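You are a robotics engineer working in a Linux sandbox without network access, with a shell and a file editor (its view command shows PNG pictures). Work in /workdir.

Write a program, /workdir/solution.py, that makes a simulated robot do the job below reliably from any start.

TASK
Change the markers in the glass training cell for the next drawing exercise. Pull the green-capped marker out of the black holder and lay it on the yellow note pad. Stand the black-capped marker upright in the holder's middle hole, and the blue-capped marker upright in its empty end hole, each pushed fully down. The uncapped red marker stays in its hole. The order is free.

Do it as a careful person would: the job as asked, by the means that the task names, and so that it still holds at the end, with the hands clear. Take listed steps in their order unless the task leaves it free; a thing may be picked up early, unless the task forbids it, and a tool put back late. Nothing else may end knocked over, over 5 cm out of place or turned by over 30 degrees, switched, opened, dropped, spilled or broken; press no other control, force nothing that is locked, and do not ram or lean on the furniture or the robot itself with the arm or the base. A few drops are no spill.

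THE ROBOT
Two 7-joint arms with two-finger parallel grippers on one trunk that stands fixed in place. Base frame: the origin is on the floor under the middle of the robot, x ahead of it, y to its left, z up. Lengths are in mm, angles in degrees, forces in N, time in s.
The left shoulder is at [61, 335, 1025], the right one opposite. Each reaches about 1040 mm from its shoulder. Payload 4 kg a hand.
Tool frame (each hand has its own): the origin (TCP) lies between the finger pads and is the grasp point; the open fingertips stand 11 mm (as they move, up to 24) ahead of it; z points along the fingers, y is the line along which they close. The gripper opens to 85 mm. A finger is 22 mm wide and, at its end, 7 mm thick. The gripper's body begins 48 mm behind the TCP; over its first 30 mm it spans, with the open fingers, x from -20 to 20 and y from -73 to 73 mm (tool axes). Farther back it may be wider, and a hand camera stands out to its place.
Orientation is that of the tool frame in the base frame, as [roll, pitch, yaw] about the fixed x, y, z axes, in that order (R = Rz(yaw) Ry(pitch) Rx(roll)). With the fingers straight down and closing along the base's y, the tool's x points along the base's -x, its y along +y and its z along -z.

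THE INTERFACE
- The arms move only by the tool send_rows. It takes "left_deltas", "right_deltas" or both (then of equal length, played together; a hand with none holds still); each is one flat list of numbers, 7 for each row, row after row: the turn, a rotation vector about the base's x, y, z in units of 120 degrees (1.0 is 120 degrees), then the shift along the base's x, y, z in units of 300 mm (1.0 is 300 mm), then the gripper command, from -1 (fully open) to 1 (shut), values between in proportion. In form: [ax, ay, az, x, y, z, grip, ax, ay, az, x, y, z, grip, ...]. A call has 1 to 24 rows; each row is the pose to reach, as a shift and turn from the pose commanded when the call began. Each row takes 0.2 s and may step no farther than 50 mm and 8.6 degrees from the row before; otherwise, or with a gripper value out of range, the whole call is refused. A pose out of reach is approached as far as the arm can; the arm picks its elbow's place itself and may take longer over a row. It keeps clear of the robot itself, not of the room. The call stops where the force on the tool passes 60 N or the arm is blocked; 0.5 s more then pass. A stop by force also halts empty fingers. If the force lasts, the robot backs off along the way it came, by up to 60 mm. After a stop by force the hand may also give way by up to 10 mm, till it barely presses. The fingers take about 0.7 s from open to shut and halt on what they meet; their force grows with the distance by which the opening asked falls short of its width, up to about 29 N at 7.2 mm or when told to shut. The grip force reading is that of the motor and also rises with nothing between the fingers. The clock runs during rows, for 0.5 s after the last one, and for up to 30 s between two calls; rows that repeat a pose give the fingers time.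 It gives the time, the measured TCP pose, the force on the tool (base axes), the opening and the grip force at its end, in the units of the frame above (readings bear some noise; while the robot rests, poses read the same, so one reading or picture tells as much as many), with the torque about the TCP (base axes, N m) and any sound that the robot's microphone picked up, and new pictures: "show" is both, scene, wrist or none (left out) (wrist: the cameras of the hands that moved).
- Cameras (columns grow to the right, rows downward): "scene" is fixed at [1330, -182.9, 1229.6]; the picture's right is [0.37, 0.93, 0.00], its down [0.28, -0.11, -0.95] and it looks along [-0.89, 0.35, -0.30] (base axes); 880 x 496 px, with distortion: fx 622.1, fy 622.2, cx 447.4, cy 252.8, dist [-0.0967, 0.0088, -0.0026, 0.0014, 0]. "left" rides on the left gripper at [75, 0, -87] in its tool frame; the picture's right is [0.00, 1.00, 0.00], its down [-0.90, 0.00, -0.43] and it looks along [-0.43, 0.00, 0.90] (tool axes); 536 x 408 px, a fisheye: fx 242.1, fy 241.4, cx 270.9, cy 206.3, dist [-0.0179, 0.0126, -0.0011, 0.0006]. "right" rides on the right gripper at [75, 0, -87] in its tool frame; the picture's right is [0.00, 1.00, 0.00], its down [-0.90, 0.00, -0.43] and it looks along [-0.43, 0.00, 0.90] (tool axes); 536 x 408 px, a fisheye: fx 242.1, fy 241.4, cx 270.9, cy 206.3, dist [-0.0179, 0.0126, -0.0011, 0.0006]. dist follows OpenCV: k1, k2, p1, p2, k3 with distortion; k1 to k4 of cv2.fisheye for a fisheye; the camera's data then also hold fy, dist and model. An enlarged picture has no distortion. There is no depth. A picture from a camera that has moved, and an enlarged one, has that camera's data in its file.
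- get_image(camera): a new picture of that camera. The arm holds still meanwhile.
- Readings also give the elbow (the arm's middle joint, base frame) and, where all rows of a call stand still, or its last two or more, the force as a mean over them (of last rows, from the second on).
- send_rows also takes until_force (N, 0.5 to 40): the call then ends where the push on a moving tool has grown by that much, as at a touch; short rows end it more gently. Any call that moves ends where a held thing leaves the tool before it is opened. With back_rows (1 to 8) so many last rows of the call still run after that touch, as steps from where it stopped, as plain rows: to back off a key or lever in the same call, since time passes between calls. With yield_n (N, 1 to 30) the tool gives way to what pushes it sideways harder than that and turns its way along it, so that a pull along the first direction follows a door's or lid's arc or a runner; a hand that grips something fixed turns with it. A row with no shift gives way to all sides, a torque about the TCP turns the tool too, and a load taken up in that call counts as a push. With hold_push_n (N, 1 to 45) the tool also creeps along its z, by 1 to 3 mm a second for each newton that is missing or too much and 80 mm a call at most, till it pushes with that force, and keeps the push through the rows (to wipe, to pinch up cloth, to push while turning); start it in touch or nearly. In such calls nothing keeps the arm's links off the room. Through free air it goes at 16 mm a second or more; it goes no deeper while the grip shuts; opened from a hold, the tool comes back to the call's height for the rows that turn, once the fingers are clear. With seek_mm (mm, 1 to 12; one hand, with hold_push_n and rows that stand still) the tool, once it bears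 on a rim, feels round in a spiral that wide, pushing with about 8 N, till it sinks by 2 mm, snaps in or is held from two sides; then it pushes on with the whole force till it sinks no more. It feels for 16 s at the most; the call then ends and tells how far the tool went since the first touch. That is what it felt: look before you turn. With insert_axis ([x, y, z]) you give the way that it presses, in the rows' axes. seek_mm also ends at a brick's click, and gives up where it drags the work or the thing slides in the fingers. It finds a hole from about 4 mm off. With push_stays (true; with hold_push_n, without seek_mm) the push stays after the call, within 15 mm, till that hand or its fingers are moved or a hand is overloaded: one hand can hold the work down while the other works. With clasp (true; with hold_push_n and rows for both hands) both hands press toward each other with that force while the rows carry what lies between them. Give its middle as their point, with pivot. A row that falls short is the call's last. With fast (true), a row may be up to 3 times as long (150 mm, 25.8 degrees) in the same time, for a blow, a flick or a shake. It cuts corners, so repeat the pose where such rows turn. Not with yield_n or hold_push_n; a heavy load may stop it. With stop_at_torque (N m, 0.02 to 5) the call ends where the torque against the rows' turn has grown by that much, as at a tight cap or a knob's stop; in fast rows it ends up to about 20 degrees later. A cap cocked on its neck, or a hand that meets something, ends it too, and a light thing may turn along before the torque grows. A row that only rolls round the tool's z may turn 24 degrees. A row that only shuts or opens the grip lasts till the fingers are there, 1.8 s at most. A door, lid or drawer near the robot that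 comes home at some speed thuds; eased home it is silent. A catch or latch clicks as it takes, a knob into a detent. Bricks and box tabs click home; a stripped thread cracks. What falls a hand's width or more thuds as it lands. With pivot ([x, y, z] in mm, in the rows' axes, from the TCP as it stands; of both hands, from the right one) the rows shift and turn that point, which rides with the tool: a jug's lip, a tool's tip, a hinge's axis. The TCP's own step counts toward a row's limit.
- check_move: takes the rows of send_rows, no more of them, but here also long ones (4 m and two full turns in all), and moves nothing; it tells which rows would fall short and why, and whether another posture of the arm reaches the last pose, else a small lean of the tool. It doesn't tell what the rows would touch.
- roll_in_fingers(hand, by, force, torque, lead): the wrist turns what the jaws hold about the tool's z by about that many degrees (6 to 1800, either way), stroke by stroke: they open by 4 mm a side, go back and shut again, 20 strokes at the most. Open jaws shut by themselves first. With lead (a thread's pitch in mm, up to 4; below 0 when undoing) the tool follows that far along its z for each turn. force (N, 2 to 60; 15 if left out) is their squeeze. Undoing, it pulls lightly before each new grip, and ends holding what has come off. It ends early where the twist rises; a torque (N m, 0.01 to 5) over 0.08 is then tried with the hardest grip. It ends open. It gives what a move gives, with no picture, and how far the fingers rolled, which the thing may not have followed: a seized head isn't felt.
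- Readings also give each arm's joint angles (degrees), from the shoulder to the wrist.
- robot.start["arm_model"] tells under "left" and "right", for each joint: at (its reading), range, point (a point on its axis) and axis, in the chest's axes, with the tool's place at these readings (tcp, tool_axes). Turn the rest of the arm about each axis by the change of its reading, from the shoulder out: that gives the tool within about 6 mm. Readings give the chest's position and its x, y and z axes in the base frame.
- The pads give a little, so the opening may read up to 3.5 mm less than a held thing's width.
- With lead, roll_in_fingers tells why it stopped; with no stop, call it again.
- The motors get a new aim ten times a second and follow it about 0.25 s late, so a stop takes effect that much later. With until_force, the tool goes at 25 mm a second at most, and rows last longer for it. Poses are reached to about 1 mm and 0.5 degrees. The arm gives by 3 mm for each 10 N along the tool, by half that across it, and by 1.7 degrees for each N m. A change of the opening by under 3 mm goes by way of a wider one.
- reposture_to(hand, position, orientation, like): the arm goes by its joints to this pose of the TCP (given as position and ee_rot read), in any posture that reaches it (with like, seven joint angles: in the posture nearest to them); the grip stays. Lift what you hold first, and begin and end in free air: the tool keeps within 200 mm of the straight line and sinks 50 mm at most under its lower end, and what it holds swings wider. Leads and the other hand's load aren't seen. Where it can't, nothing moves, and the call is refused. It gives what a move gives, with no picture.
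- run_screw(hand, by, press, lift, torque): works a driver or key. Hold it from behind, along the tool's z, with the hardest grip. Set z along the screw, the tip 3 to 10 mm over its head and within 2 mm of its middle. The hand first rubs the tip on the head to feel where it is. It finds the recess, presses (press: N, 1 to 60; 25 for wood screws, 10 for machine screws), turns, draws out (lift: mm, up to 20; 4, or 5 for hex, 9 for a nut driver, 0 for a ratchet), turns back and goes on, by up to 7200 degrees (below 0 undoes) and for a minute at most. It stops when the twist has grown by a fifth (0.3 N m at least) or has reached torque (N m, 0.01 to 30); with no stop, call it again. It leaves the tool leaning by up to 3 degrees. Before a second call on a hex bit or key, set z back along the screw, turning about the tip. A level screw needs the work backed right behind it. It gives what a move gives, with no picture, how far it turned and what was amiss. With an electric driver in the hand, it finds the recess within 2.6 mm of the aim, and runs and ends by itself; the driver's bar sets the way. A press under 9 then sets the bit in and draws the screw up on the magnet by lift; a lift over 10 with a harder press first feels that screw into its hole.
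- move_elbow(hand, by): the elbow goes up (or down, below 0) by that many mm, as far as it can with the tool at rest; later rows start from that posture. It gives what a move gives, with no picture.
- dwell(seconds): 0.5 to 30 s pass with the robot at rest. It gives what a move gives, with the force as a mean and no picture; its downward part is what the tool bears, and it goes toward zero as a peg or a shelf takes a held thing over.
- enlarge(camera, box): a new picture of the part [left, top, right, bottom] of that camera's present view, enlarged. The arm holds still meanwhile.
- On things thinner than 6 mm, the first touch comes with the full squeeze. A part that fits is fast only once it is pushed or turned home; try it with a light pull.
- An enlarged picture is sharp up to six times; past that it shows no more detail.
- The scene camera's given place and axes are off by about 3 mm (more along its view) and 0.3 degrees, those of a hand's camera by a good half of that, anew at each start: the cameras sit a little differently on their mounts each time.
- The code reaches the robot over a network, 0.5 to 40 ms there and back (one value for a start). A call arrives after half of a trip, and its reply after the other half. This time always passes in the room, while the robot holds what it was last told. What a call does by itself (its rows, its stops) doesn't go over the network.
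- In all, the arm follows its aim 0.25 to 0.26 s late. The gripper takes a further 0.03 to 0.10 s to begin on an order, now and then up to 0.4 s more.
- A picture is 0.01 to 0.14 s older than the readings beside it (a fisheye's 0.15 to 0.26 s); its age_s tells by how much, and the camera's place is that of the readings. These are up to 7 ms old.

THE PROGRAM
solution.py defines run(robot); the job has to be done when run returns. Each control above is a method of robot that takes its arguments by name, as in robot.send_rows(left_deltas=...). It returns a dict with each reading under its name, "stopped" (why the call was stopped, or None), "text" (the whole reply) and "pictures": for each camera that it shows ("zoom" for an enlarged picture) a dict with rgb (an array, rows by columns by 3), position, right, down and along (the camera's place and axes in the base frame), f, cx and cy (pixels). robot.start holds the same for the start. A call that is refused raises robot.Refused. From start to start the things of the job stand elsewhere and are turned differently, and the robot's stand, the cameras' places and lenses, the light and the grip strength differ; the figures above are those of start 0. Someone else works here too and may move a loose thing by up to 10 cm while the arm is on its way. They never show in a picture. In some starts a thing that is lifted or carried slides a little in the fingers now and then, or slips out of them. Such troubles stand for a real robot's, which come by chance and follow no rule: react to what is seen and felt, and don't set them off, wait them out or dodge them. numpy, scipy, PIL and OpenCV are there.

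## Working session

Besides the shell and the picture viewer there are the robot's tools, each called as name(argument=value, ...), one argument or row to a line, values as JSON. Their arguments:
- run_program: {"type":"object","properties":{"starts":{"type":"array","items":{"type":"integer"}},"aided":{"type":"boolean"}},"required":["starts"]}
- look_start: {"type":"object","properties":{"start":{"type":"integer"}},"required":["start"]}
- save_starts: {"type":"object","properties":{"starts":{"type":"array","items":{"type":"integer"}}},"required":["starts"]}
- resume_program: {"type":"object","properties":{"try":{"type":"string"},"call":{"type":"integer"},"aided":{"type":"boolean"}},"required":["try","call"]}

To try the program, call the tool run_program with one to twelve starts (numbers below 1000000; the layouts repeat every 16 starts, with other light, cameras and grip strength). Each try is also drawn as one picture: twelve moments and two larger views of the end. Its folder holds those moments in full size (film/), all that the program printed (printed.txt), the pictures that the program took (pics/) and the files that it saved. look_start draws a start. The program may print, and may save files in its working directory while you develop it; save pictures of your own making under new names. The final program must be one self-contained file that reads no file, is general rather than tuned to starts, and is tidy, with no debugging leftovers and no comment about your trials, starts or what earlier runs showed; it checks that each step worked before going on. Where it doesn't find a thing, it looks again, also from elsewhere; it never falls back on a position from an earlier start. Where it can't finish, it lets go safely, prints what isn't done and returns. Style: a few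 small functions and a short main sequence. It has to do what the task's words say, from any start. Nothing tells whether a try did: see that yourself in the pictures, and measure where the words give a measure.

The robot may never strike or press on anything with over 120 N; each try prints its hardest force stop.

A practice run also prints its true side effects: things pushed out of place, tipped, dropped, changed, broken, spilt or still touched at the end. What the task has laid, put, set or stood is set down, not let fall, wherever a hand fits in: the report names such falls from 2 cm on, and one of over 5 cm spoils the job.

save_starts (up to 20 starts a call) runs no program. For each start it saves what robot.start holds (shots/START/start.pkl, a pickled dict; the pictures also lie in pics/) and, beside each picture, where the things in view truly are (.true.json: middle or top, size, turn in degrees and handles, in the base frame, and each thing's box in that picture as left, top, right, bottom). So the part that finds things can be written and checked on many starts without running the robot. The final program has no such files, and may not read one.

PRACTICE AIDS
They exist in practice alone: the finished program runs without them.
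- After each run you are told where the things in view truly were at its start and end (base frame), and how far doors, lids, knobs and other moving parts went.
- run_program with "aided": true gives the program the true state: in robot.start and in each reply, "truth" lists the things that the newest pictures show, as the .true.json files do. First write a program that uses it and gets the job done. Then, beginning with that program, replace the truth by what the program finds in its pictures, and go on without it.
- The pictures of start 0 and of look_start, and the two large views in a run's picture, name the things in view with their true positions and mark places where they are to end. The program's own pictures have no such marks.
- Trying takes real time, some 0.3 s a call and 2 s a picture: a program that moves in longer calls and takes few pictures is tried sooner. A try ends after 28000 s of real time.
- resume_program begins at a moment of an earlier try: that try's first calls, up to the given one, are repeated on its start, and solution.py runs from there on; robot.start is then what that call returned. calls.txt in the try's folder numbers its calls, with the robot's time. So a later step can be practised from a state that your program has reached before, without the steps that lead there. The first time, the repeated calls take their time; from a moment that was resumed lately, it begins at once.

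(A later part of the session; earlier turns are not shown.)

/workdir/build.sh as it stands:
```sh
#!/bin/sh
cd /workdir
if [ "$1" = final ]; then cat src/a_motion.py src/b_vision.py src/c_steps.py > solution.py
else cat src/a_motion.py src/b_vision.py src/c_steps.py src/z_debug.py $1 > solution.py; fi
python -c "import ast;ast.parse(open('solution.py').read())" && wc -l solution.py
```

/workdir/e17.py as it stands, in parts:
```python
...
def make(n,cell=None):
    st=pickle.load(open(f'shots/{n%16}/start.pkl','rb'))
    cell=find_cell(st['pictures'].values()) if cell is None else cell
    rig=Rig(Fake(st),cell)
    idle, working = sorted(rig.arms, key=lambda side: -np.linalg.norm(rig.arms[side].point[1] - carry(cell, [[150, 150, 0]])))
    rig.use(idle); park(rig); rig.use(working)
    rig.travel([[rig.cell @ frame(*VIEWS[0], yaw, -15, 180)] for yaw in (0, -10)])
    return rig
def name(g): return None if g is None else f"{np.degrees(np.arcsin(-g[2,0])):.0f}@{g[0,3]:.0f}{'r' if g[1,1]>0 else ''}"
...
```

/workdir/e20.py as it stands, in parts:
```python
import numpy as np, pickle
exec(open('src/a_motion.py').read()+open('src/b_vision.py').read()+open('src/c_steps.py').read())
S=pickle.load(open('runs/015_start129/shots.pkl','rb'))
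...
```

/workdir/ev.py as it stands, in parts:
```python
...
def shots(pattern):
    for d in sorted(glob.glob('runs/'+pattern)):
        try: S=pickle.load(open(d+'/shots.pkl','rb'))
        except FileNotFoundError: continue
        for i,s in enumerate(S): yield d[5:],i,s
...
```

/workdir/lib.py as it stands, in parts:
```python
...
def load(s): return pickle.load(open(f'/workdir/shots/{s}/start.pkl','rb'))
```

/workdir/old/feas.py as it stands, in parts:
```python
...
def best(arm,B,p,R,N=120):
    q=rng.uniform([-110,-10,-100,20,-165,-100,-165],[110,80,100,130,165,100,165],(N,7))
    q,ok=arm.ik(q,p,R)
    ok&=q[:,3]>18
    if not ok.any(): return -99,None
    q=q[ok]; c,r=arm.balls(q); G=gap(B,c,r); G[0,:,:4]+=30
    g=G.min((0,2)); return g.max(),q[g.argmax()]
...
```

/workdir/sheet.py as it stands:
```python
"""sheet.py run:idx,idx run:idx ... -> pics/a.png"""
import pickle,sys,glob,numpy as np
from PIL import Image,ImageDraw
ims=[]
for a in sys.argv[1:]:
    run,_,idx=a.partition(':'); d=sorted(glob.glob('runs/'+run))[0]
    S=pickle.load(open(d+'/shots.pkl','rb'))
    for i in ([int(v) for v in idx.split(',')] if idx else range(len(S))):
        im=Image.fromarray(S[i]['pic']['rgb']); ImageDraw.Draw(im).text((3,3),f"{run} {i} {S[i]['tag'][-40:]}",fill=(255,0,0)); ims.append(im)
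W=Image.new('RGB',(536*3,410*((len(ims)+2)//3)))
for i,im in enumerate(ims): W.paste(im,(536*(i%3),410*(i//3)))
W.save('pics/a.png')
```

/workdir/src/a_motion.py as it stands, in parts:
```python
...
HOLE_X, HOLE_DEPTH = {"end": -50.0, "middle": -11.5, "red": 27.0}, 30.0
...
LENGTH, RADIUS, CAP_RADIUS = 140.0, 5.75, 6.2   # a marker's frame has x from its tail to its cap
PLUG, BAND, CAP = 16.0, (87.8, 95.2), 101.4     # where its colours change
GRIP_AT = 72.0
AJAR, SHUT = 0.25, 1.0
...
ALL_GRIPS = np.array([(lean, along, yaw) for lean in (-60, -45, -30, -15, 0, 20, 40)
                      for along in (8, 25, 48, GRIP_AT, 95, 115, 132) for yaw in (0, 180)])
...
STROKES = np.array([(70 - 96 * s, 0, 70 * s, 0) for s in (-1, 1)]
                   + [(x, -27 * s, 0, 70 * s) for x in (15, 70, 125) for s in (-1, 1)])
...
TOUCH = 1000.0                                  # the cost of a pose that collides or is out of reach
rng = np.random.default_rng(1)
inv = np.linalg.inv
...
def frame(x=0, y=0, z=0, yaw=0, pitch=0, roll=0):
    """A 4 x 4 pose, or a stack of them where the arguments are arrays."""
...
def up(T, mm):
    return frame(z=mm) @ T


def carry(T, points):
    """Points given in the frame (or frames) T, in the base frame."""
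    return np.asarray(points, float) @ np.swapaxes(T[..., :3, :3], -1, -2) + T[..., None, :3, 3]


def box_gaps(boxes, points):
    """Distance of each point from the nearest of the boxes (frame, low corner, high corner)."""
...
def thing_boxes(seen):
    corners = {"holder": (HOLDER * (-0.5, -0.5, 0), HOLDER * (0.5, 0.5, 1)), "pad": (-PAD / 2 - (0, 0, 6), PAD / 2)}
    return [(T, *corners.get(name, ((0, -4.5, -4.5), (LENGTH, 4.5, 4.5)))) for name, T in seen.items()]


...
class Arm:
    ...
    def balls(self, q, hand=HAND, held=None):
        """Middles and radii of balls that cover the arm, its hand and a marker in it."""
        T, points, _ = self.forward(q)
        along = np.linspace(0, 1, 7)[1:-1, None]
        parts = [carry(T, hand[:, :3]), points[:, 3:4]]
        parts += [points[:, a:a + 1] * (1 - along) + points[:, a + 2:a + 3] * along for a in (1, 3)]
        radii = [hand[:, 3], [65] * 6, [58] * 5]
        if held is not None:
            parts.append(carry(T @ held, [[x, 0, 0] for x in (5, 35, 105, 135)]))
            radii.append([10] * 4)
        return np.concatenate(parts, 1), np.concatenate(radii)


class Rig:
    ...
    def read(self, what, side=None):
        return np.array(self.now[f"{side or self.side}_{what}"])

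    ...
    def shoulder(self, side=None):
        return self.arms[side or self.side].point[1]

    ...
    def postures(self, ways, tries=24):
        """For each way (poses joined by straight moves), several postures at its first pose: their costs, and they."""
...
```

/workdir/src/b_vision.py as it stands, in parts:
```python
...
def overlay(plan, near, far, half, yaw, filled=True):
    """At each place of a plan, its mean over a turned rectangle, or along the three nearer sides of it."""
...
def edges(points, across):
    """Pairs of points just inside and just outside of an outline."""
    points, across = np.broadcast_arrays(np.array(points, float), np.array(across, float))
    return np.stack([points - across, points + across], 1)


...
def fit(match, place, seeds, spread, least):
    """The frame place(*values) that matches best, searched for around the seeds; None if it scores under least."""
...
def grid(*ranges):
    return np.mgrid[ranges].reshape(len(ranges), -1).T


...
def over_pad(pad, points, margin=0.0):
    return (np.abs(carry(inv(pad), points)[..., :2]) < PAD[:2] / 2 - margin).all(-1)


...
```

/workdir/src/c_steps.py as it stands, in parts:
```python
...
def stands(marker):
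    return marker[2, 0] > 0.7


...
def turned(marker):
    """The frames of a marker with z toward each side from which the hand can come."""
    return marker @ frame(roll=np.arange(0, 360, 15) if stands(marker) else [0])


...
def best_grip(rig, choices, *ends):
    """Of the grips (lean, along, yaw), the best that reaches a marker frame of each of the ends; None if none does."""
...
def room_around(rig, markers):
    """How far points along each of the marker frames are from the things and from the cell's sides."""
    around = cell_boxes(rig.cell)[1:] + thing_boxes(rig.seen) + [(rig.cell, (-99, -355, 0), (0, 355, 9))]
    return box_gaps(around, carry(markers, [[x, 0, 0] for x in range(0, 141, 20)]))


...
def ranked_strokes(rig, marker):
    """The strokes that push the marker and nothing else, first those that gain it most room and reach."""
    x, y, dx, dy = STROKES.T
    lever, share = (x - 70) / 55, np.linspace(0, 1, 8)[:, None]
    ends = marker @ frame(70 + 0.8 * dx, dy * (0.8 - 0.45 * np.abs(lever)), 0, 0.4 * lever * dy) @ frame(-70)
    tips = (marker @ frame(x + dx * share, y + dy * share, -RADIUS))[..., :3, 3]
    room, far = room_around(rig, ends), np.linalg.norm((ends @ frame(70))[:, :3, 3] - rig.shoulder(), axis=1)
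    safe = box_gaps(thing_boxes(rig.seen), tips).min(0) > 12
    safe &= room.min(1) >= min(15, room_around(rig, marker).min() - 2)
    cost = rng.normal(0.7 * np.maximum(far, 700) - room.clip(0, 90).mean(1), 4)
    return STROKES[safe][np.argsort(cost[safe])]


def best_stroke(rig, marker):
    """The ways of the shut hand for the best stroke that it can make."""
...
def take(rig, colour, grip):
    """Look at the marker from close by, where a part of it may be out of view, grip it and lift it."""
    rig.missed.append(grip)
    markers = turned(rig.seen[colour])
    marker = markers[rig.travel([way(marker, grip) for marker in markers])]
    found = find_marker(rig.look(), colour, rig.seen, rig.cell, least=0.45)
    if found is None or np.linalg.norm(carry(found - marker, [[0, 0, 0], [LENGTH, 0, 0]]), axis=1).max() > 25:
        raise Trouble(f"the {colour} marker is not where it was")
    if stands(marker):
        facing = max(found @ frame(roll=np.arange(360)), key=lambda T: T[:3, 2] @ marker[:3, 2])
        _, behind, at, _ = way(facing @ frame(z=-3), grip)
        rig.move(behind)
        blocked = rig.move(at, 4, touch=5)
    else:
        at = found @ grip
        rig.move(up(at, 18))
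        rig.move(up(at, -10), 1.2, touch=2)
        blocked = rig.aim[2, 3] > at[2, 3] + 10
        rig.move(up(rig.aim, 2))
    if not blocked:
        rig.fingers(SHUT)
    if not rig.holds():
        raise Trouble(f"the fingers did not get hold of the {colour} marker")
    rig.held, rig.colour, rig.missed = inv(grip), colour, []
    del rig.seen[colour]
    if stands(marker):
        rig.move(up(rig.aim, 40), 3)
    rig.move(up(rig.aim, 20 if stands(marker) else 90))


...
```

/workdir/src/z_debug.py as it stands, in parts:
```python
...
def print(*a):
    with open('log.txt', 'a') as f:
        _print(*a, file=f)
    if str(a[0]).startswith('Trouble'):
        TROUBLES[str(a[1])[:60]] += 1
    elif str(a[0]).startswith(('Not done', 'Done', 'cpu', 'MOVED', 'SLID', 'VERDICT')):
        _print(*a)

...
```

run_program(
  starts=[129,119,128,126,130,131],
  aided=true,
)

```text
start 129: the program ran to its end; ended at 624 s after 332 calls; force stops 0; side effects: none; picture: runs/017_start129/film.png
truly, at the start (base frame, mm): green marker middle [689.0, 331.0, 943.0], turned 180.0 degrees; note pad middle [637.0, -30.0, 850.0], turned 137.0 degrees; black marker middle [622.0, 305.0, 851.0], turned 159.0 degrees; black marker holder second hole top [728.0, 332.0, 877.0], turned -179.0 degrees; blue marker middle [716.0, 172.0, 851.0], turned -90.0 degrees; black marker holder third hole top [689.0, 331.0, 877.0], turned -179.0 degrees; cell door middle [201.0, 451.0, 1227.0], turned to 105.0 degrees (shut 0.0, open 110.0); marker cap middle [605.0, 252.0, 852.0], turned 159.0 degrees; marker cap middle [689.0, 331.0, 999.0], turned 180.0 degrees
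truly, at the end (base frame, mm): green marker middle [636.0, -38.0, 859.0], turned -14.0 degrees; note pad middle [637.0, -30.0, 850.0], turned 137.0 degrees; black marker middle [727.0, 332.0, 943.0], turned -153.0 degrees; black marker holder second hole top [728.0, 331.0, 877.0], turned -179.0 degrees; blue marker middle [689.0, 331.0, 943.0], turned 84.0 degrees; black marker holder third hole top [689.0, 331.0, 877.0], turned -179.0 degrees; cell door middle [201.0, 451.0, 1227.0], turned to 105.0 degrees (shut 0.0, open 110.0)
truly, parts that move: cell door turns from 0 (shut) to 110 (open) degrees: 105 at the start, 105 to 105 on the way, 105 at the end; toy car wheel turns from 0 (shut) to 360 (open) degrees: 0 at the start, 0 to 0 on the way, 0 at the end; toy car wheel turns from 0 (shut) to 360 (open) degrees: 0 at the start, 0 to 0 on the way, 0 at the end; toy car wheel turns from 0 (shut) to 360 (open) degrees: 0 at the start, 0 to 0 on the way, 0 at the end; controller main switch turns from 0 (shut) to 90 (open) degrees: 90 at the start, 90 to 90 on the way, 90 at the end
MOVED blue marker [716. 172. 851.] [717. 152. 851.] #29-30
Done.
VERDICT tilt black 0.0 blue 0.0 green-pad [-1. -8.  9.]
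cpu 96 {'the marker slipped out of the fingers': 4}

start 119: the program ran to its end; ended at 625 s after 346 calls; force stops 0; side effects: none; picture: runs/017_start119/film.png
truly, at the start (base frame, mm): green marker middle [689.0, 281.0, 943.0], turned -180.0 degrees; note pad middle [598.0, -81.0, 850.0], turned 118.0 degrees; black marker middle [622.0, 256.0, 851.0], turned 159.0 degrees; black marker holder second hole top [728.0, 282.0, 877.0], turned -179.0 degrees; blue marker middle [716.0, 122.0, 851.0], turned -90.0 degrees; black marker holder third hole top [689.0, 281.0, 877.0], turned -179.0 degrees; cell door middle [201.0, 401.0, 1227.0], turned to 105.0 degrees (shut 0.0, open 110.0); marker cap middle [605.0, 202.0, 852.0], turned 159.0 degrees; marker cap middle [689.0, 281.0, 999.0], turned -180.0 degrees
truly, at the end (base frame, mm): green marker middle [607.0, -79.0, 859.0], turned 88.0 degrees; note pad middle [599.0, -82.0, 850.0], turned 117.0 degrees; black marker middle [727.0, 283.0, 943.0], turned -56.0 degrees; black marker holder second hole top [728.0, 282.0, 877.0], turned -179.0 degrees; blue marker middle [689.0, 282.0, 943.0], turned -98.0 degrees; black marker holder third hole top [689.0, 281.0, 877.0], turned -179.0 degrees; cell door middle [201.0, 401.0, 1227.0], turned to 105.0 degrees (shut 0.0, open 110.0); cell door handle middle [-65.0, 518.0, 1170.0], turned to 0.0 degrees (shut 0.0, open 90.0)
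truly, parts that move: cell door turns from 0 (shut) to 110 (open) degrees: 105 at the start, 105 to 105 on the way, 105 at the end; toy car wheel turns from 0 (shut) to 360 (open) degrees: 0 at the start, 0 to 0 on the way, 0 at the end; controller main switch turns from 0 (shut) to 90 (open) degrees: 90 at the start, 90 to 90 on the way, 90 at the end; toy car wheel turns from 0 (shut) to 360 (open) degrees: 0 at the start, 0 to 0 on the way, 0 at the end; toy car wheel turns from 0 (shut) to 360 (open) degrees: 0 at the start, 0 to 0 on the way, 0 at the end; toy car wheel turns from 0 (shut) to 360 (open) degrees: 0 at the start, 0 to 0 on the way, 0 at the end; cell door handle turns from 0 (shut) to 90 (open) degrees: 0 at the start, 0 to 0 on the way, 0 at the end
Done.
VERDICT tilt black 0.0 blue 0.0 green-pad [8. 3. 9.]
cpu 92 {'the arm fell short: harness': 1, 'the marker slipped out of the fingers': 5}

start 128: the program ran to its end; ended at 559 s after 315 calls; force stops 0; side effects: none; picture: runs/017_start128/film.png
truly, at the start (base frame, mm): green marker middle [739.0, 281.0, 943.0], turned 180.0 degrees; note pad middle [695.0, -80.0, 850.0], turned 108.0 degrees; black marker middle [672.0, 255.0, 851.0], turned 159.0 degrees; black marker holder second hole top [778.0, 281.0, 877.0], turned -179.0 degrees; blue marker middle [766.0, 122.0, 851.0], turned -90.0 degrees; black marker holder third hole top [739.0, 281.0, 877.0], turned -179.0 degrees; cell door middle [251.0, 401.0, 1227.0], turned to 105.0 degrees (shut 0.0, open 110.0); marker cap middle [655.0, 202.0, 852.0], turned 159.0 degrees
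truly, at the end (base frame, mm): green marker middle [691.0, -78.0, 859.0], turned 94.0 degrees; note pad middle [695.0, -80.0, 850.0], turned 108.0 degrees; black marker middle [776.0, 280.0, 943.0], turned 66.0 degrees; black marker holder second hole top [778.0, 281.0, 877.0], turned -179.0 degrees; blue marker middle [739.0, 281.0, 943.0], turned -100.0 degrees; black marker holder third hole top [739.0, 281.0, 877.0], turned -179.0 degrees; cell door middle [251.0, 401.0, 1227.0], turned to 105.0 degrees (shut 0.0, open 110.0)
truly, parts that move: cell door turns from 0 (shut) to 110 (open) degrees: 105 at the start, 105 to 105 on the way, 105 at the end; toy car wheel turns from 0 (shut) to 360 (open) degrees: 0 at the start, 0 to 0 on the way, 0 at the end; toy car wheel turns from 0 (shut) to 360 (open) degrees: 0 at the start, 0 to 0 on the way, 0 at the end; toy car wheel turns from 0 (shut) to 360 (open) degrees: 0 at the start, 0 to 0 on the way, 0 at the end; controller main switch turns from 0 (shut) to 90 (open) degrees: 90 at the start, 90 to 90 on the way, 90 at the end; toy car wheel turns from 0 (shut) to 360 (open) degrees: 0 at the start, 0 to 0 on the way, 0 at the end
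MOVED black marker [672. 255. 851.] [607. 268. 851.] #26-27
Done.
VERDICT tilt black 0.0 blue 0.0 green-pad [-4.  2.  9.]
cpu 89 {'the marker slipped out of the fingers': 4, "the marker is out of the hand's reach": 1}

start 126: the program ran to its end; ended at 469 s after 255 calls; force stops 0; side effects: none; picture: runs/017_start126/film.png
truly, at the start (base frame, mm): green marker middle [689.0, 331.0, 943.0], turned 180.0 degrees; note pad middle [683.0, -69.0, 848.0], turned 43.0 degrees; black marker middle [622.0, 305.0, 851.0], turned 159.0 degrees; blue marker middle [716.0, 172.0, 851.0], turned -90.0 degrees; black marker holder third hole top [689.0, 331.0, 877.0], turned -179.0 degrees; cell door middle [201.0, 451.0, 1227.0], turned to 105.0 degrees (shut 0.0, open 110.0); marker cap middle [605.0, 252.0, 852.0], turned 159.0 degrees; marker cap middle [689.0, 331.0, 999.0], turned 180.0 degrees
truly, at the end (base frame, mm): green marker middle [681.0, -70.0, 857.0], turned -106.0 degrees; note pad middle [683.0, -69.0, 848.0], turned 44.0 degrees; black marker middle [724.0, 334.0, 943.0], turned -113.0 degrees; black marker holder second hole top [723.0, 335.0, 877.0], turned 179.0 degrees; blue marker middle [683.0, 335.0, 943.0], turned 24.0 degrees; black marker holder third hole top [684.0, 336.0, 877.0], turned 179.0 degrees; cell door middle [201.0, 451.0, 1227.0], turned to 105.0 degrees (shut 0.0, open 110.0)
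truly, parts that move: cell door turns from 0 (shut) to 110 (open) degrees: 105 at the start, 105 to 105 on the way, 105 at the end; toy car wheel turns from 0 (shut) to 360 (open) degrees: 0 at the start, 0 to 0 on the way, 0 at the end; toy car wheel turns from 0 (shut) to 360 (open) degrees: 0 at the start, 0 to 0 on the way, 0 at the end; toy car wheel turns from 0 (shut) to 360 (open) degrees: 0 at the start, 0 to 0 on the way, 0 at the end; toy car wheel turns from 0 (shut) to 360 (open) degrees: 0 at the start, 0 to 0 on the way, 0 at the end; controller main switch turns from 0 (shut) to 90 (open) degrees: 90 at the start, 90 to 90 on the way, 90 at the end
MOVED black marker [622. 305. 851.] [580. 317. 851.] #30-31
MOVED black marker [575. 320. 851.] [556. 323. 852.] #110-111
Done.
VERDICT tilt black 0.0 blue 0.0 green-pad [-2. -1.  9.]
cpu 72 {'the arm fell short: harness': 1, 'the marker slipped out of the fingers': 2, "the marker is out of the hand's reach": 1, 'the fingers did not get hold of the green marker': 2, 'the arm fell short: None': 1}

start 130: the program ran to its end; ended at 549 s after 309 calls; force stops 0; side effects: none; picture: runs/017_start130/film.png
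truly, at the start (base frame, mm): green marker middle [689.0, 281.0, 943.0], turned -180.0 degrees; note pad middle [709.0, -132.0, 848.0], turned 129.0 degrees; black marker middle [622.0, 256.0, 851.0], turned 159.0 degrees; black marker holder second hole top [728.0, 282.0, 877.0], turned -179.0 degrees; blue marker middle [716.0, 122.0, 851.0], turned -90.0 degrees; black marker holder third hole top [689.0, 281.0, 877.0], turned -179.0 degrees; cell door middle [201.0, 401.0, 1227.0], turned to 105.0 degrees (shut 0.0, open 110.0); marker cap middle [605.0, 202.0, 852.0], turned 159.0 degrees; marker cap middle [689.0, 281.0, 999.0], turned -180.0 degrees
truly, at the end (base frame, mm): green marker middle [768.0, 239.0, 851.0], turned 86.0 degrees; note pad middle [709.0, -132.0, 848.0], turned 129.0 degrees; black marker middle [725.0, 275.0, 943.0], turned 172.0 degrees; black marker holder second hole top [727.0, 280.0, 877.0], turned -178.0 degrees; blue marker middle [688.0, 278.0, 943.0], turned 29.0 degrees; black marker holder third hole top [689.0, 278.0, 877.0], turned -178.0 degrees; cell door middle [201.0, 401.0, 1227.0], turned to 105.0 degrees (shut 0.0, open 110.0); cell door handle middle [-65.0, 518.0, 1170.0], turned to 0.0 degrees (shut 0.0, open 90.0)
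truly, parts that move: cell door turns from 0 (shut) to 110 (open) degrees: 105 at the start, 105 to 105 on the way, 105 at the end; toy car wheel turns from 0 (shut) to 360 (open) degrees: 0 at the start, 0 to 0 on the way, 0 at the end; toy car wheel turns from 0 (shut) to 360 (open) degrees: 0 at the start, 0 to 0 on the way, 0 at the end; toy car wheel turns from 0 (shut) to 360 (open) degrees: 0 at the start, 0 to 0 on the way, 0 at the end; controller main switch turns from 0 (shut) to 90 (open) degrees: 90 at the start, 90 to 90 on the way, 90 at the end; cell door handle turns from 0 (shut) to 90 (open) degrees: 0 at the start, 0 to 0 on the way, 0 at the end
MOVED blue marker [716. 122. 851.] [716. 107. 851.] #206-207
Not done: the green marker.
VERDICT tilt black 5.9 blue 0.0 green-pad [ 59. 371.   3.]
cpu 121 {'the marker slipped out of the fingers': 4, "the marker is out of the hand's reach": 11}

start 131: the program ran to its end; ended at 600 s after 343 calls; force stops 0; side effects: none; picture: runs/017_start131/film.png
truly, at the start (base frame, mm): green marker middle [739.0, 381.0, 943.0], turned 180.0 degrees; note pad middle [667.0, 35.0, 850.0], turned 75.0 degrees; black marker middle [672.0, 355.0, 851.0], turned 159.0 degrees; black marker holder second hole top [778.0, 381.0, 877.0], turned -179.0 degrees; blue marker middle [766.0, 222.0, 851.0], turned -90.0 degrees; black marker holder third hole top [739.0, 381.0, 877.0], turned -179.0 degrees; cell door middle [251.0, 501.0, 1227.0], turned to 105.0 degrees (shut 0.0, open 110.0)
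truly, at the end (base frame, mm): green marker middle [663.0, 39.0, 859.0], turned 47.0 degrees; note pad middle [667.0, 35.0, 850.0], turned 75.0 degrees; black marker middle [780.0, 383.0, 943.0], turned 160.0 degrees; black marker holder second hole top [778.0, 381.0, 877.0], turned -178.0 degrees; blue marker middle [740.0, 380.0, 943.0], turned -138.0 degrees; black marker holder third hole top [740.0, 380.0, 877.0], turned -178.0 degrees; cell door middle [251.0, 501.0, 1227.0], turned to 105.0 degrees (shut 0.0, open 110.0)
truly, parts that move: cell door turns from 0 (shut) to 110 (open) degrees: 105 at the start, 105 to 105 on the way, 105 at the end; toy car wheel turns from 0 (shut) to 360 (open) degrees: 0 at the start, 0 to 0 on the way, 0 at the end; toy car wheel turns from 0 (shut) to 360 (open) degrees: 0 at the start, 0 to 0 on the way, 0 at the end; toy car wheel turns from 0 (shut) to 360 (open) degrees: 0 at the start, 0 to 0 on the way, 0 at the end; controller main switch turns from 0 (shut) to 90 (open) degrees: 90 at the start, 90 to 90 on the way, 90 at the end
Done.
VERDICT tilt black 0.0 blue 0.0 green-pad [-4.  4.  9.]
cpu 100 {'the marker slipped out of the fingers': 4, "the marker is out of the hand's reach": 3}
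```

```bash
cd /workdir && cat > e22.py <<'E'
from e17 import *
S=pickle.load(open('runs/017_start130/shots.pkl','rb'))
s=[s for s in S if len(s['seen'])==6 and s['colour']=='green'][-1]
for s in S[::-1]:
    if len(s['seen'])==6 and not stands(s['seen']['green']): break
rig=make(130,s['cell']); rig.seen=dict(s['seen']); m=rig.seen.pop('green'); rig.grip=SHUT
print(carry(inv(rig.seen['holder'])@m,[[0,0,0],[140,0,0]]), room_around(rig,m))
print(ranked_strokes(rig,m))
lean, toward, spin = grid(np.s_[15:41:25], np.s_[0:360:30], np.s_[0:360:45]).T
hands = frame(0, 0, 4, toward, lean) @ frame(yaw=spin, roll=180) @ frame(z=-24)
for x,y,dx,dy in [*STROKES[:2],*[(166,y,-70,0) for y in (-8,-4,4,8)],*[(-26,y,70,0) for y in (-8,-4,4,8)]]:
    starts, stops = marker = m @ frame(x, y) @ hands, m @ frame(x + dx, y + dy) @ hands
    ways = np.stack([up(starts, 90), starts, stops, up(stops, 90)], 1)
    costs = rig.postures(ways, 8)[0].min(1)
    tips=carry(m,np.linspace((x,y,-5),(x+dx,y+dy,-5),8))
    print(x,y,dx,dy,costs.min().round(),(costs<TOUCH).sum(),box_gaps(thing_boxes(rig.seen),tips).min().round(1), room_around(rig,m@frame(.8*dx)).min().round(1))
E
python e22.py; python - <<'E'
import pickle
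S=pickle.load(open('/workdir/runs/017_start130/shots.pkl','rb')); print(len(S))
E
```

```text
[[-36.3 -31.1   5.8]
 [103.  -45.    5.8]] [ 1.1  3.1  5.1  7.1  9.1 11.  21.5  9.9]
[]
166 0 -70 0 2144.0 0 10.6 -0.4
-26 0 70 0 1055.0 0 -0.7 -5.7
166 -8 -70 0 1118.0 0 18.6 -0.4
166 -4 -70 0 1129.0 0 14.6 -0.4
166 4 -70 0 2165.0 0 6.7 -0.4
166 8 -70 0 2190.0 0 2.7 -0.4
-26 -8 70 0 31.0 4 6.5 -5.7
-26 -4 70 0 1041.0 0 2.6 -5.7
-26 4 70 0 2073.0 0 -0.7 -5.7
-26 8 70 0 2093.0 0 -0.7 -5.7
47
```

```bash
cd /workdir && python - <<'E'
s=open('e22.py').read()
s=s[:s.index('lean, toward')]+'''
for leans in (np.s_[15:41:25],np.s_[10:61:25]):
  lean, toward, spin = grid(leans, np.s_[0:360:30], np.s_[0:360:45]).T
  hands = frame(0, 0, 4, toward, lean) @ frame(yaw=spin, roll=180) @ frame(z=-24)
  for x,y,dx,dy in [*STROKES,(166,-6,-70,0),(166,-6,-50,0),(166,0,-50,0),(132,27,0,-60),(132,22,0,-60),(166,12,-55,-35)]:
    starts, stops = marker = m @ frame(x, y) @ hands, m @ frame(x + dx, y + dy) @ hands
    ways = np.stack([up(starts, 90), starts, stops, up(stops, 90)], 1)
    costs = rig.postures(ways, 8)[0].min(1)
    tips=carry(m,np.linspace((x,y,-5),(x+dx,y+dy,-5),8)); k=costs.argmin()
    print(x,y,dx,dy,costs.min().round(),(costs<TOUCH).sum(),lean[k],toward[k],spin[k],box_gaps(thing_boxes(rig.seen),tips).min().round(1))
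'''
open('e22.py','w').write(s)
E
python e22.py; python sheet.py 017_start130:20,21,22
```

```text
[[-36.3 -31.1   5.8]
 [103.  -45.    5.8]] [ 1.1  3.1  5.1  7.1  9.1 11.  21.5  9.9]
[]
166 0 -70 0 2144.0 0 40 210 90 10.6
-26 0 70 0 1055.0 0 40 240 45 -0.7
15 27 0 -70 2171.0 0 40 240 90 -0.7
15 -27 0 70 2247.0 0 40 240 90 -0.7
70 27 0 -70 1148.0 0 40 240 45 -0.7
70 -27 0 70 2256.0 0 40 240 135 -0.7
125 27 0 -70 1188.0 0 40 210 270 23.7
125 -27 0 70 1091.0 0 40 240 90 23.4
166 -6 -70 0 1123.0 0 40 210 90 16.6
166 -6 -50 0 1122.0 0 40 210 90 22.4
166 0 -50 0 1141.0 0 40 210 90 18.2
132 27 0 -60 1076.0 0 40 240 90 30.3
132 22 0 -60 1071.0 0 40 240 90 30.4
166 12 -55 -35 1114.0 0 40 210 135 33.9
166 0 -70 0 2151.0 0 60 210 135 10.6
-26 0 70 0 1059.0 0 60 240 180 -0.7
15 27 0 -70 1149.0 0 60 240 180 -0.7
15 -27 0 70 2215.0 0 60 240 180 -0.7
70 27 0 -70 1127.0 0 60 240 225 -0.7
70 -27 0 70 2233.0 0 60 240 225 -0.7
125 27 0 -70 77.0 1 60 240 225 23.7
125 -27 0 70 1112.0 0 60 240 225 23.4
166 -6 -70 0 1132.0 0 35 210 90 16.6
166 -6 -50 0 1127.0 0 35 210 90 22.4
166 0 -50 0 2142.0 0 60 210 135 18.2
132 27 0 -60 85.0 1 60 240 225 30.3
132 22 0 -60 83.0 1 60 240 225 30.4
166 12 -55 -35 1121.0 0 35 210 135 33.9
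```

View /workdir/pics/a.png

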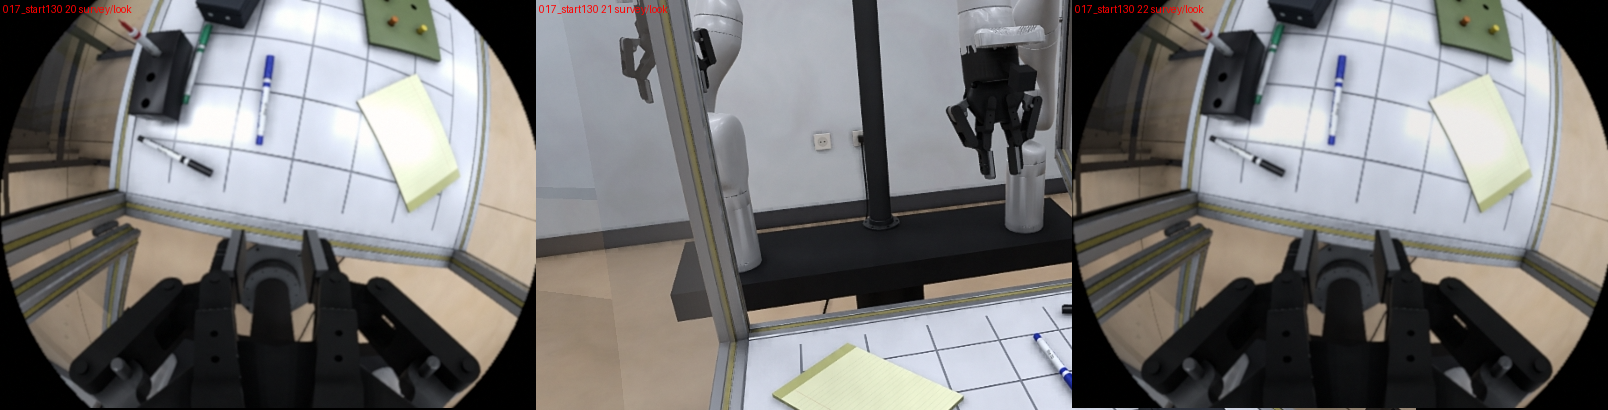

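```bash
cd /workdir && python - <<'E'
def sub(f,a,b):
    s=open(f).read(); assert s.count(a)==1,(f,a,s.count(a)); open(f,'w').write(s.replace(a,b))
C='src/c_steps.py'
sub(C,'dy * (0.8 - 0.45 * np.abs(lever)), 0, 0.4 * lever * dy)','dy * (0.8 - 0.37 * np.abs(lever)), 0, 0.35 * lever * dy)')
sub(C,'grid(np.s_[15:41:25], np.s_[0:360:30], np.s_[0:360:45])','grid(np.s_[20:61:20], np.s_[0:360:30], np.s_[0:360:45])')
sub(C,'costs = rig.postures(ways, 8)[0].min(1)\n        if costs.min() < TOUCH:','costs = rig.postures(ways, 8)[0].min(1) + lean\n        if costs.min() < TOUCH:')
s=open('e22.py').read()
s=s[:s.index('for leans')]+'''
for k in range(4):
    try:
        t=time.time(); w=best_stroke(rig,m)[0]; print((inv(m)@w[1]@frame(z=24))[:2,3],w[1][:3,2],time.time()-t)
    except Trouble as e: print(e)
a,b=(inv(m)@w[1]@frame(z=24))[:2,3],(inv(m)@w[2]@frame(z=24))[:2,3]; dx,dy=b-a; l=(a[0]-70)/55
m=m@frame(70+.8*dx,dy*(.8-.37*abs(l)),0,.35*l*dy)@frame(-70); rig.seen['green']=m; rig.grip=AJAR
print(name(best_grip(rig,ALL_GRIPS,turned(m))))
'''
open('e22.py','w').write(s)
E
python e22.py
```

```text
[[-36.3 -31.1   5.8]
 [103.  -45.    5.8]] [ 1.1  3.1  5.1  7.1  9.1 11.  21.5  9.9]
[[125  27   0 -70]]
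[125.  27.] [ 0.5  0.7 -0.5] 0.8513662815093994
[125.  27.] [ 0.5  0.7 -0.5] 0.8195407390594482
[125.  27.] [ 0.5  0.7 -0.5] 0.8485784530639648
[125.  27.] [ 0.5  0.7 -0.5] 0.8330445289611816
-15@115
```

```bash
cd /workdir && ./build.sh final && awk 'length>120{print FILENAME":"FNR": "length": "$0}' src/a_motion.py src/b_vision.py src/c_steps.py; python -m pyflakes solution.py 2>&1 | head; python - <<'E'
import re
s=open('/workdir/solution.py').read()
for n in set(re.findall(r'^(?:def |class )?([A-Za-z_]\w*)',s,re.M))|set(re.findall(r'\b[A-Z_]{3,}\b',s))|set(re.findall(r'def (\w+)',s)):
    if len(re.findall(r'\b'+n+r'\b',s))<2: print('once:',n)
E
```

```text
727 solution.py
src/b_vision.py:78: 122:                        + 0.5 * overlay(lines, -34.3, 34.3, 23.2, yaw, filled=False) - 2 * overlay(lines, -31, 26, 20, yaw)
src/b_vision.py:97: 126:         [edges([[x, r * np.sin(a), r * np.cos(a)] for a in (-0.6, -0.2, 0.2, 0.6)], [gap * way, 0, 0]) for x, way, r in rings]
src/b_vision.py:133: 127:         seeds = np.r_[best, best[rng.integers(len(best), size=500)] + rng.normal(size=(500, len(spread))) * spread * 0.78 ** k]
src/b_vision.py:153: 124:     return fit(lambda T: 1.6 * body(T) + 0.3 * red(T), lambda x, y, yaw: cell @ frame(x, y, 0, yaw) @ frame(-HOLE_X["red"]),
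src/b_vision.py:180: 121:     return fit(match, lambda k, y, z, yaw, pitch: upright[np.int32(k)] @ frame(0, y, z, yaw, pitch) @ frame(-HOLE_DEPTH),
src/c_steps.py:94: 124:         return not stands(seen[colour]) and over_pad(seen["pad"], carry(seen[colour], [[0, 0, 0], [LENGTH, 0, 0]]), 3).all()
src/c_steps.py:265: 121:     idle, working = sorted(rig.arms, key=lambda side: -np.linalg.norm(rig.shoulder(side) - carry(cell, [[150, 150, 0]])))
python3.13: No module named pyflakes
once: run
```

```bash
cd /workdir && python - <<'E'
def sub(f,a,b):
    s=open(f).read(); assert s.count(a)==1,(f,a,s.count(a)); open(f,'w').write(s.replace(a,b))
A,B,C='src/a_motion.py','src/b_vision.py','src/c_steps.py'
sub(B,'''filled=False) - 2 * overlay(lines, -31, 26, 20, yaw)
                       for yaw in range(0, 360, 3)])''','''filled=False)
                       - 2 * overlay(lines, -31, 26, 20, yaw) for yaw in range(0, 360, 3)])''')
sub(B,'''    return np.concatenate(
        [edges([[x, r * np.sin(a), r * np.cos(a)] for a in (-0.6, -0.2, 0.2, 0.6)], [gap * way, 0, 0]) for x, way, r in rings]
''','''    arc = (-0.6, -0.2, 0.2, 0.6)
    return np.concatenate(
        [edges([[x, r * np.sin(a), r * np.cos(a)] for a in arc], [gap * sign, 0, 0]) for x, sign, r in rings]
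''')
sub(B,'''        seeds = np.r_[best, best[rng.integers(len(best), size=500)] + rng.normal(size=(500, len(spread))) * spread * 0.78 ** k]
''','''        scatter = rng.normal(size=(500, len(spread))) * spread * 0.78 ** k
        seeds = np.r_[best, best[rng.integers(len(best), size=500)] + scatter]
''')
sub(B,'''0.3 * red(T), lambda x, y, yaw: cell''','''0.3 * red(T),
               lambda x, y, yaw: cell''')
sub(B,'''    return fit(match, lambda k, y, z, yaw, pitch: upright[np.int32(k)] @ frame(0, y, z, yaw, pitch) @ frame(-HOLE_DEPTH),
               grid(np.s_[0:2], *[np.s_[-9:10:3]] * 2, *[np.s_[-12:13:2]] * 2), (0, 2, 2, 1.5, 1.5), 0.52)''',
'''
    def place(k, y, z, yaw, pitch):
        return upright[np.int32(k)] @ frame(0, y, z, yaw, pitch) @ frame(-HOLE_DEPTH)
    seeds = grid(np.s_[0:2], *[np.s_[-9:10:3]] * 2, *[np.s_[-12:13:2]] * 2)
    return fit(match, place, seeds, (0, 2, 2, 1.5, 1.5), 0.52)''')
sub(C,'''        return not stands(seen[colour]) and over_pad(seen["pad"], carry(seen[colour], [[0, 0, 0], [LENGTH, 0, 0]]), 3).all()''',
'''        return not stands(seen[colour]) and over_pad(seen["pad"], carry(seen[colour], ENDS), 3).all()''')
sub(C,'carry(found - marker, [[0, 0, 0], [LENGTH, 0, 0]])','carry(found - marker, ENDS)')
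sub(A,'''PLUG, BAND, CAP''','''ENDS = [[0, 0, 0], [LENGTH, 0, 0]]
PLUG, BAND, CAP''')
sub(C,'''    idle, working = sorted(rig.arms, key=lambda side: -np.linalg.norm(rig.shoulder(side) - carry(cell, [[150, 150, 0]])))
''','''    working, idle = sorted(rig.arms, key=lambda side: np.linalg.norm(rig.shoulder(side) - carry(cell, [[150, 150, 0]])))
''')
E
./build.sh final && awk 'length>120' solution.py
```

```text
734 solution.py
```

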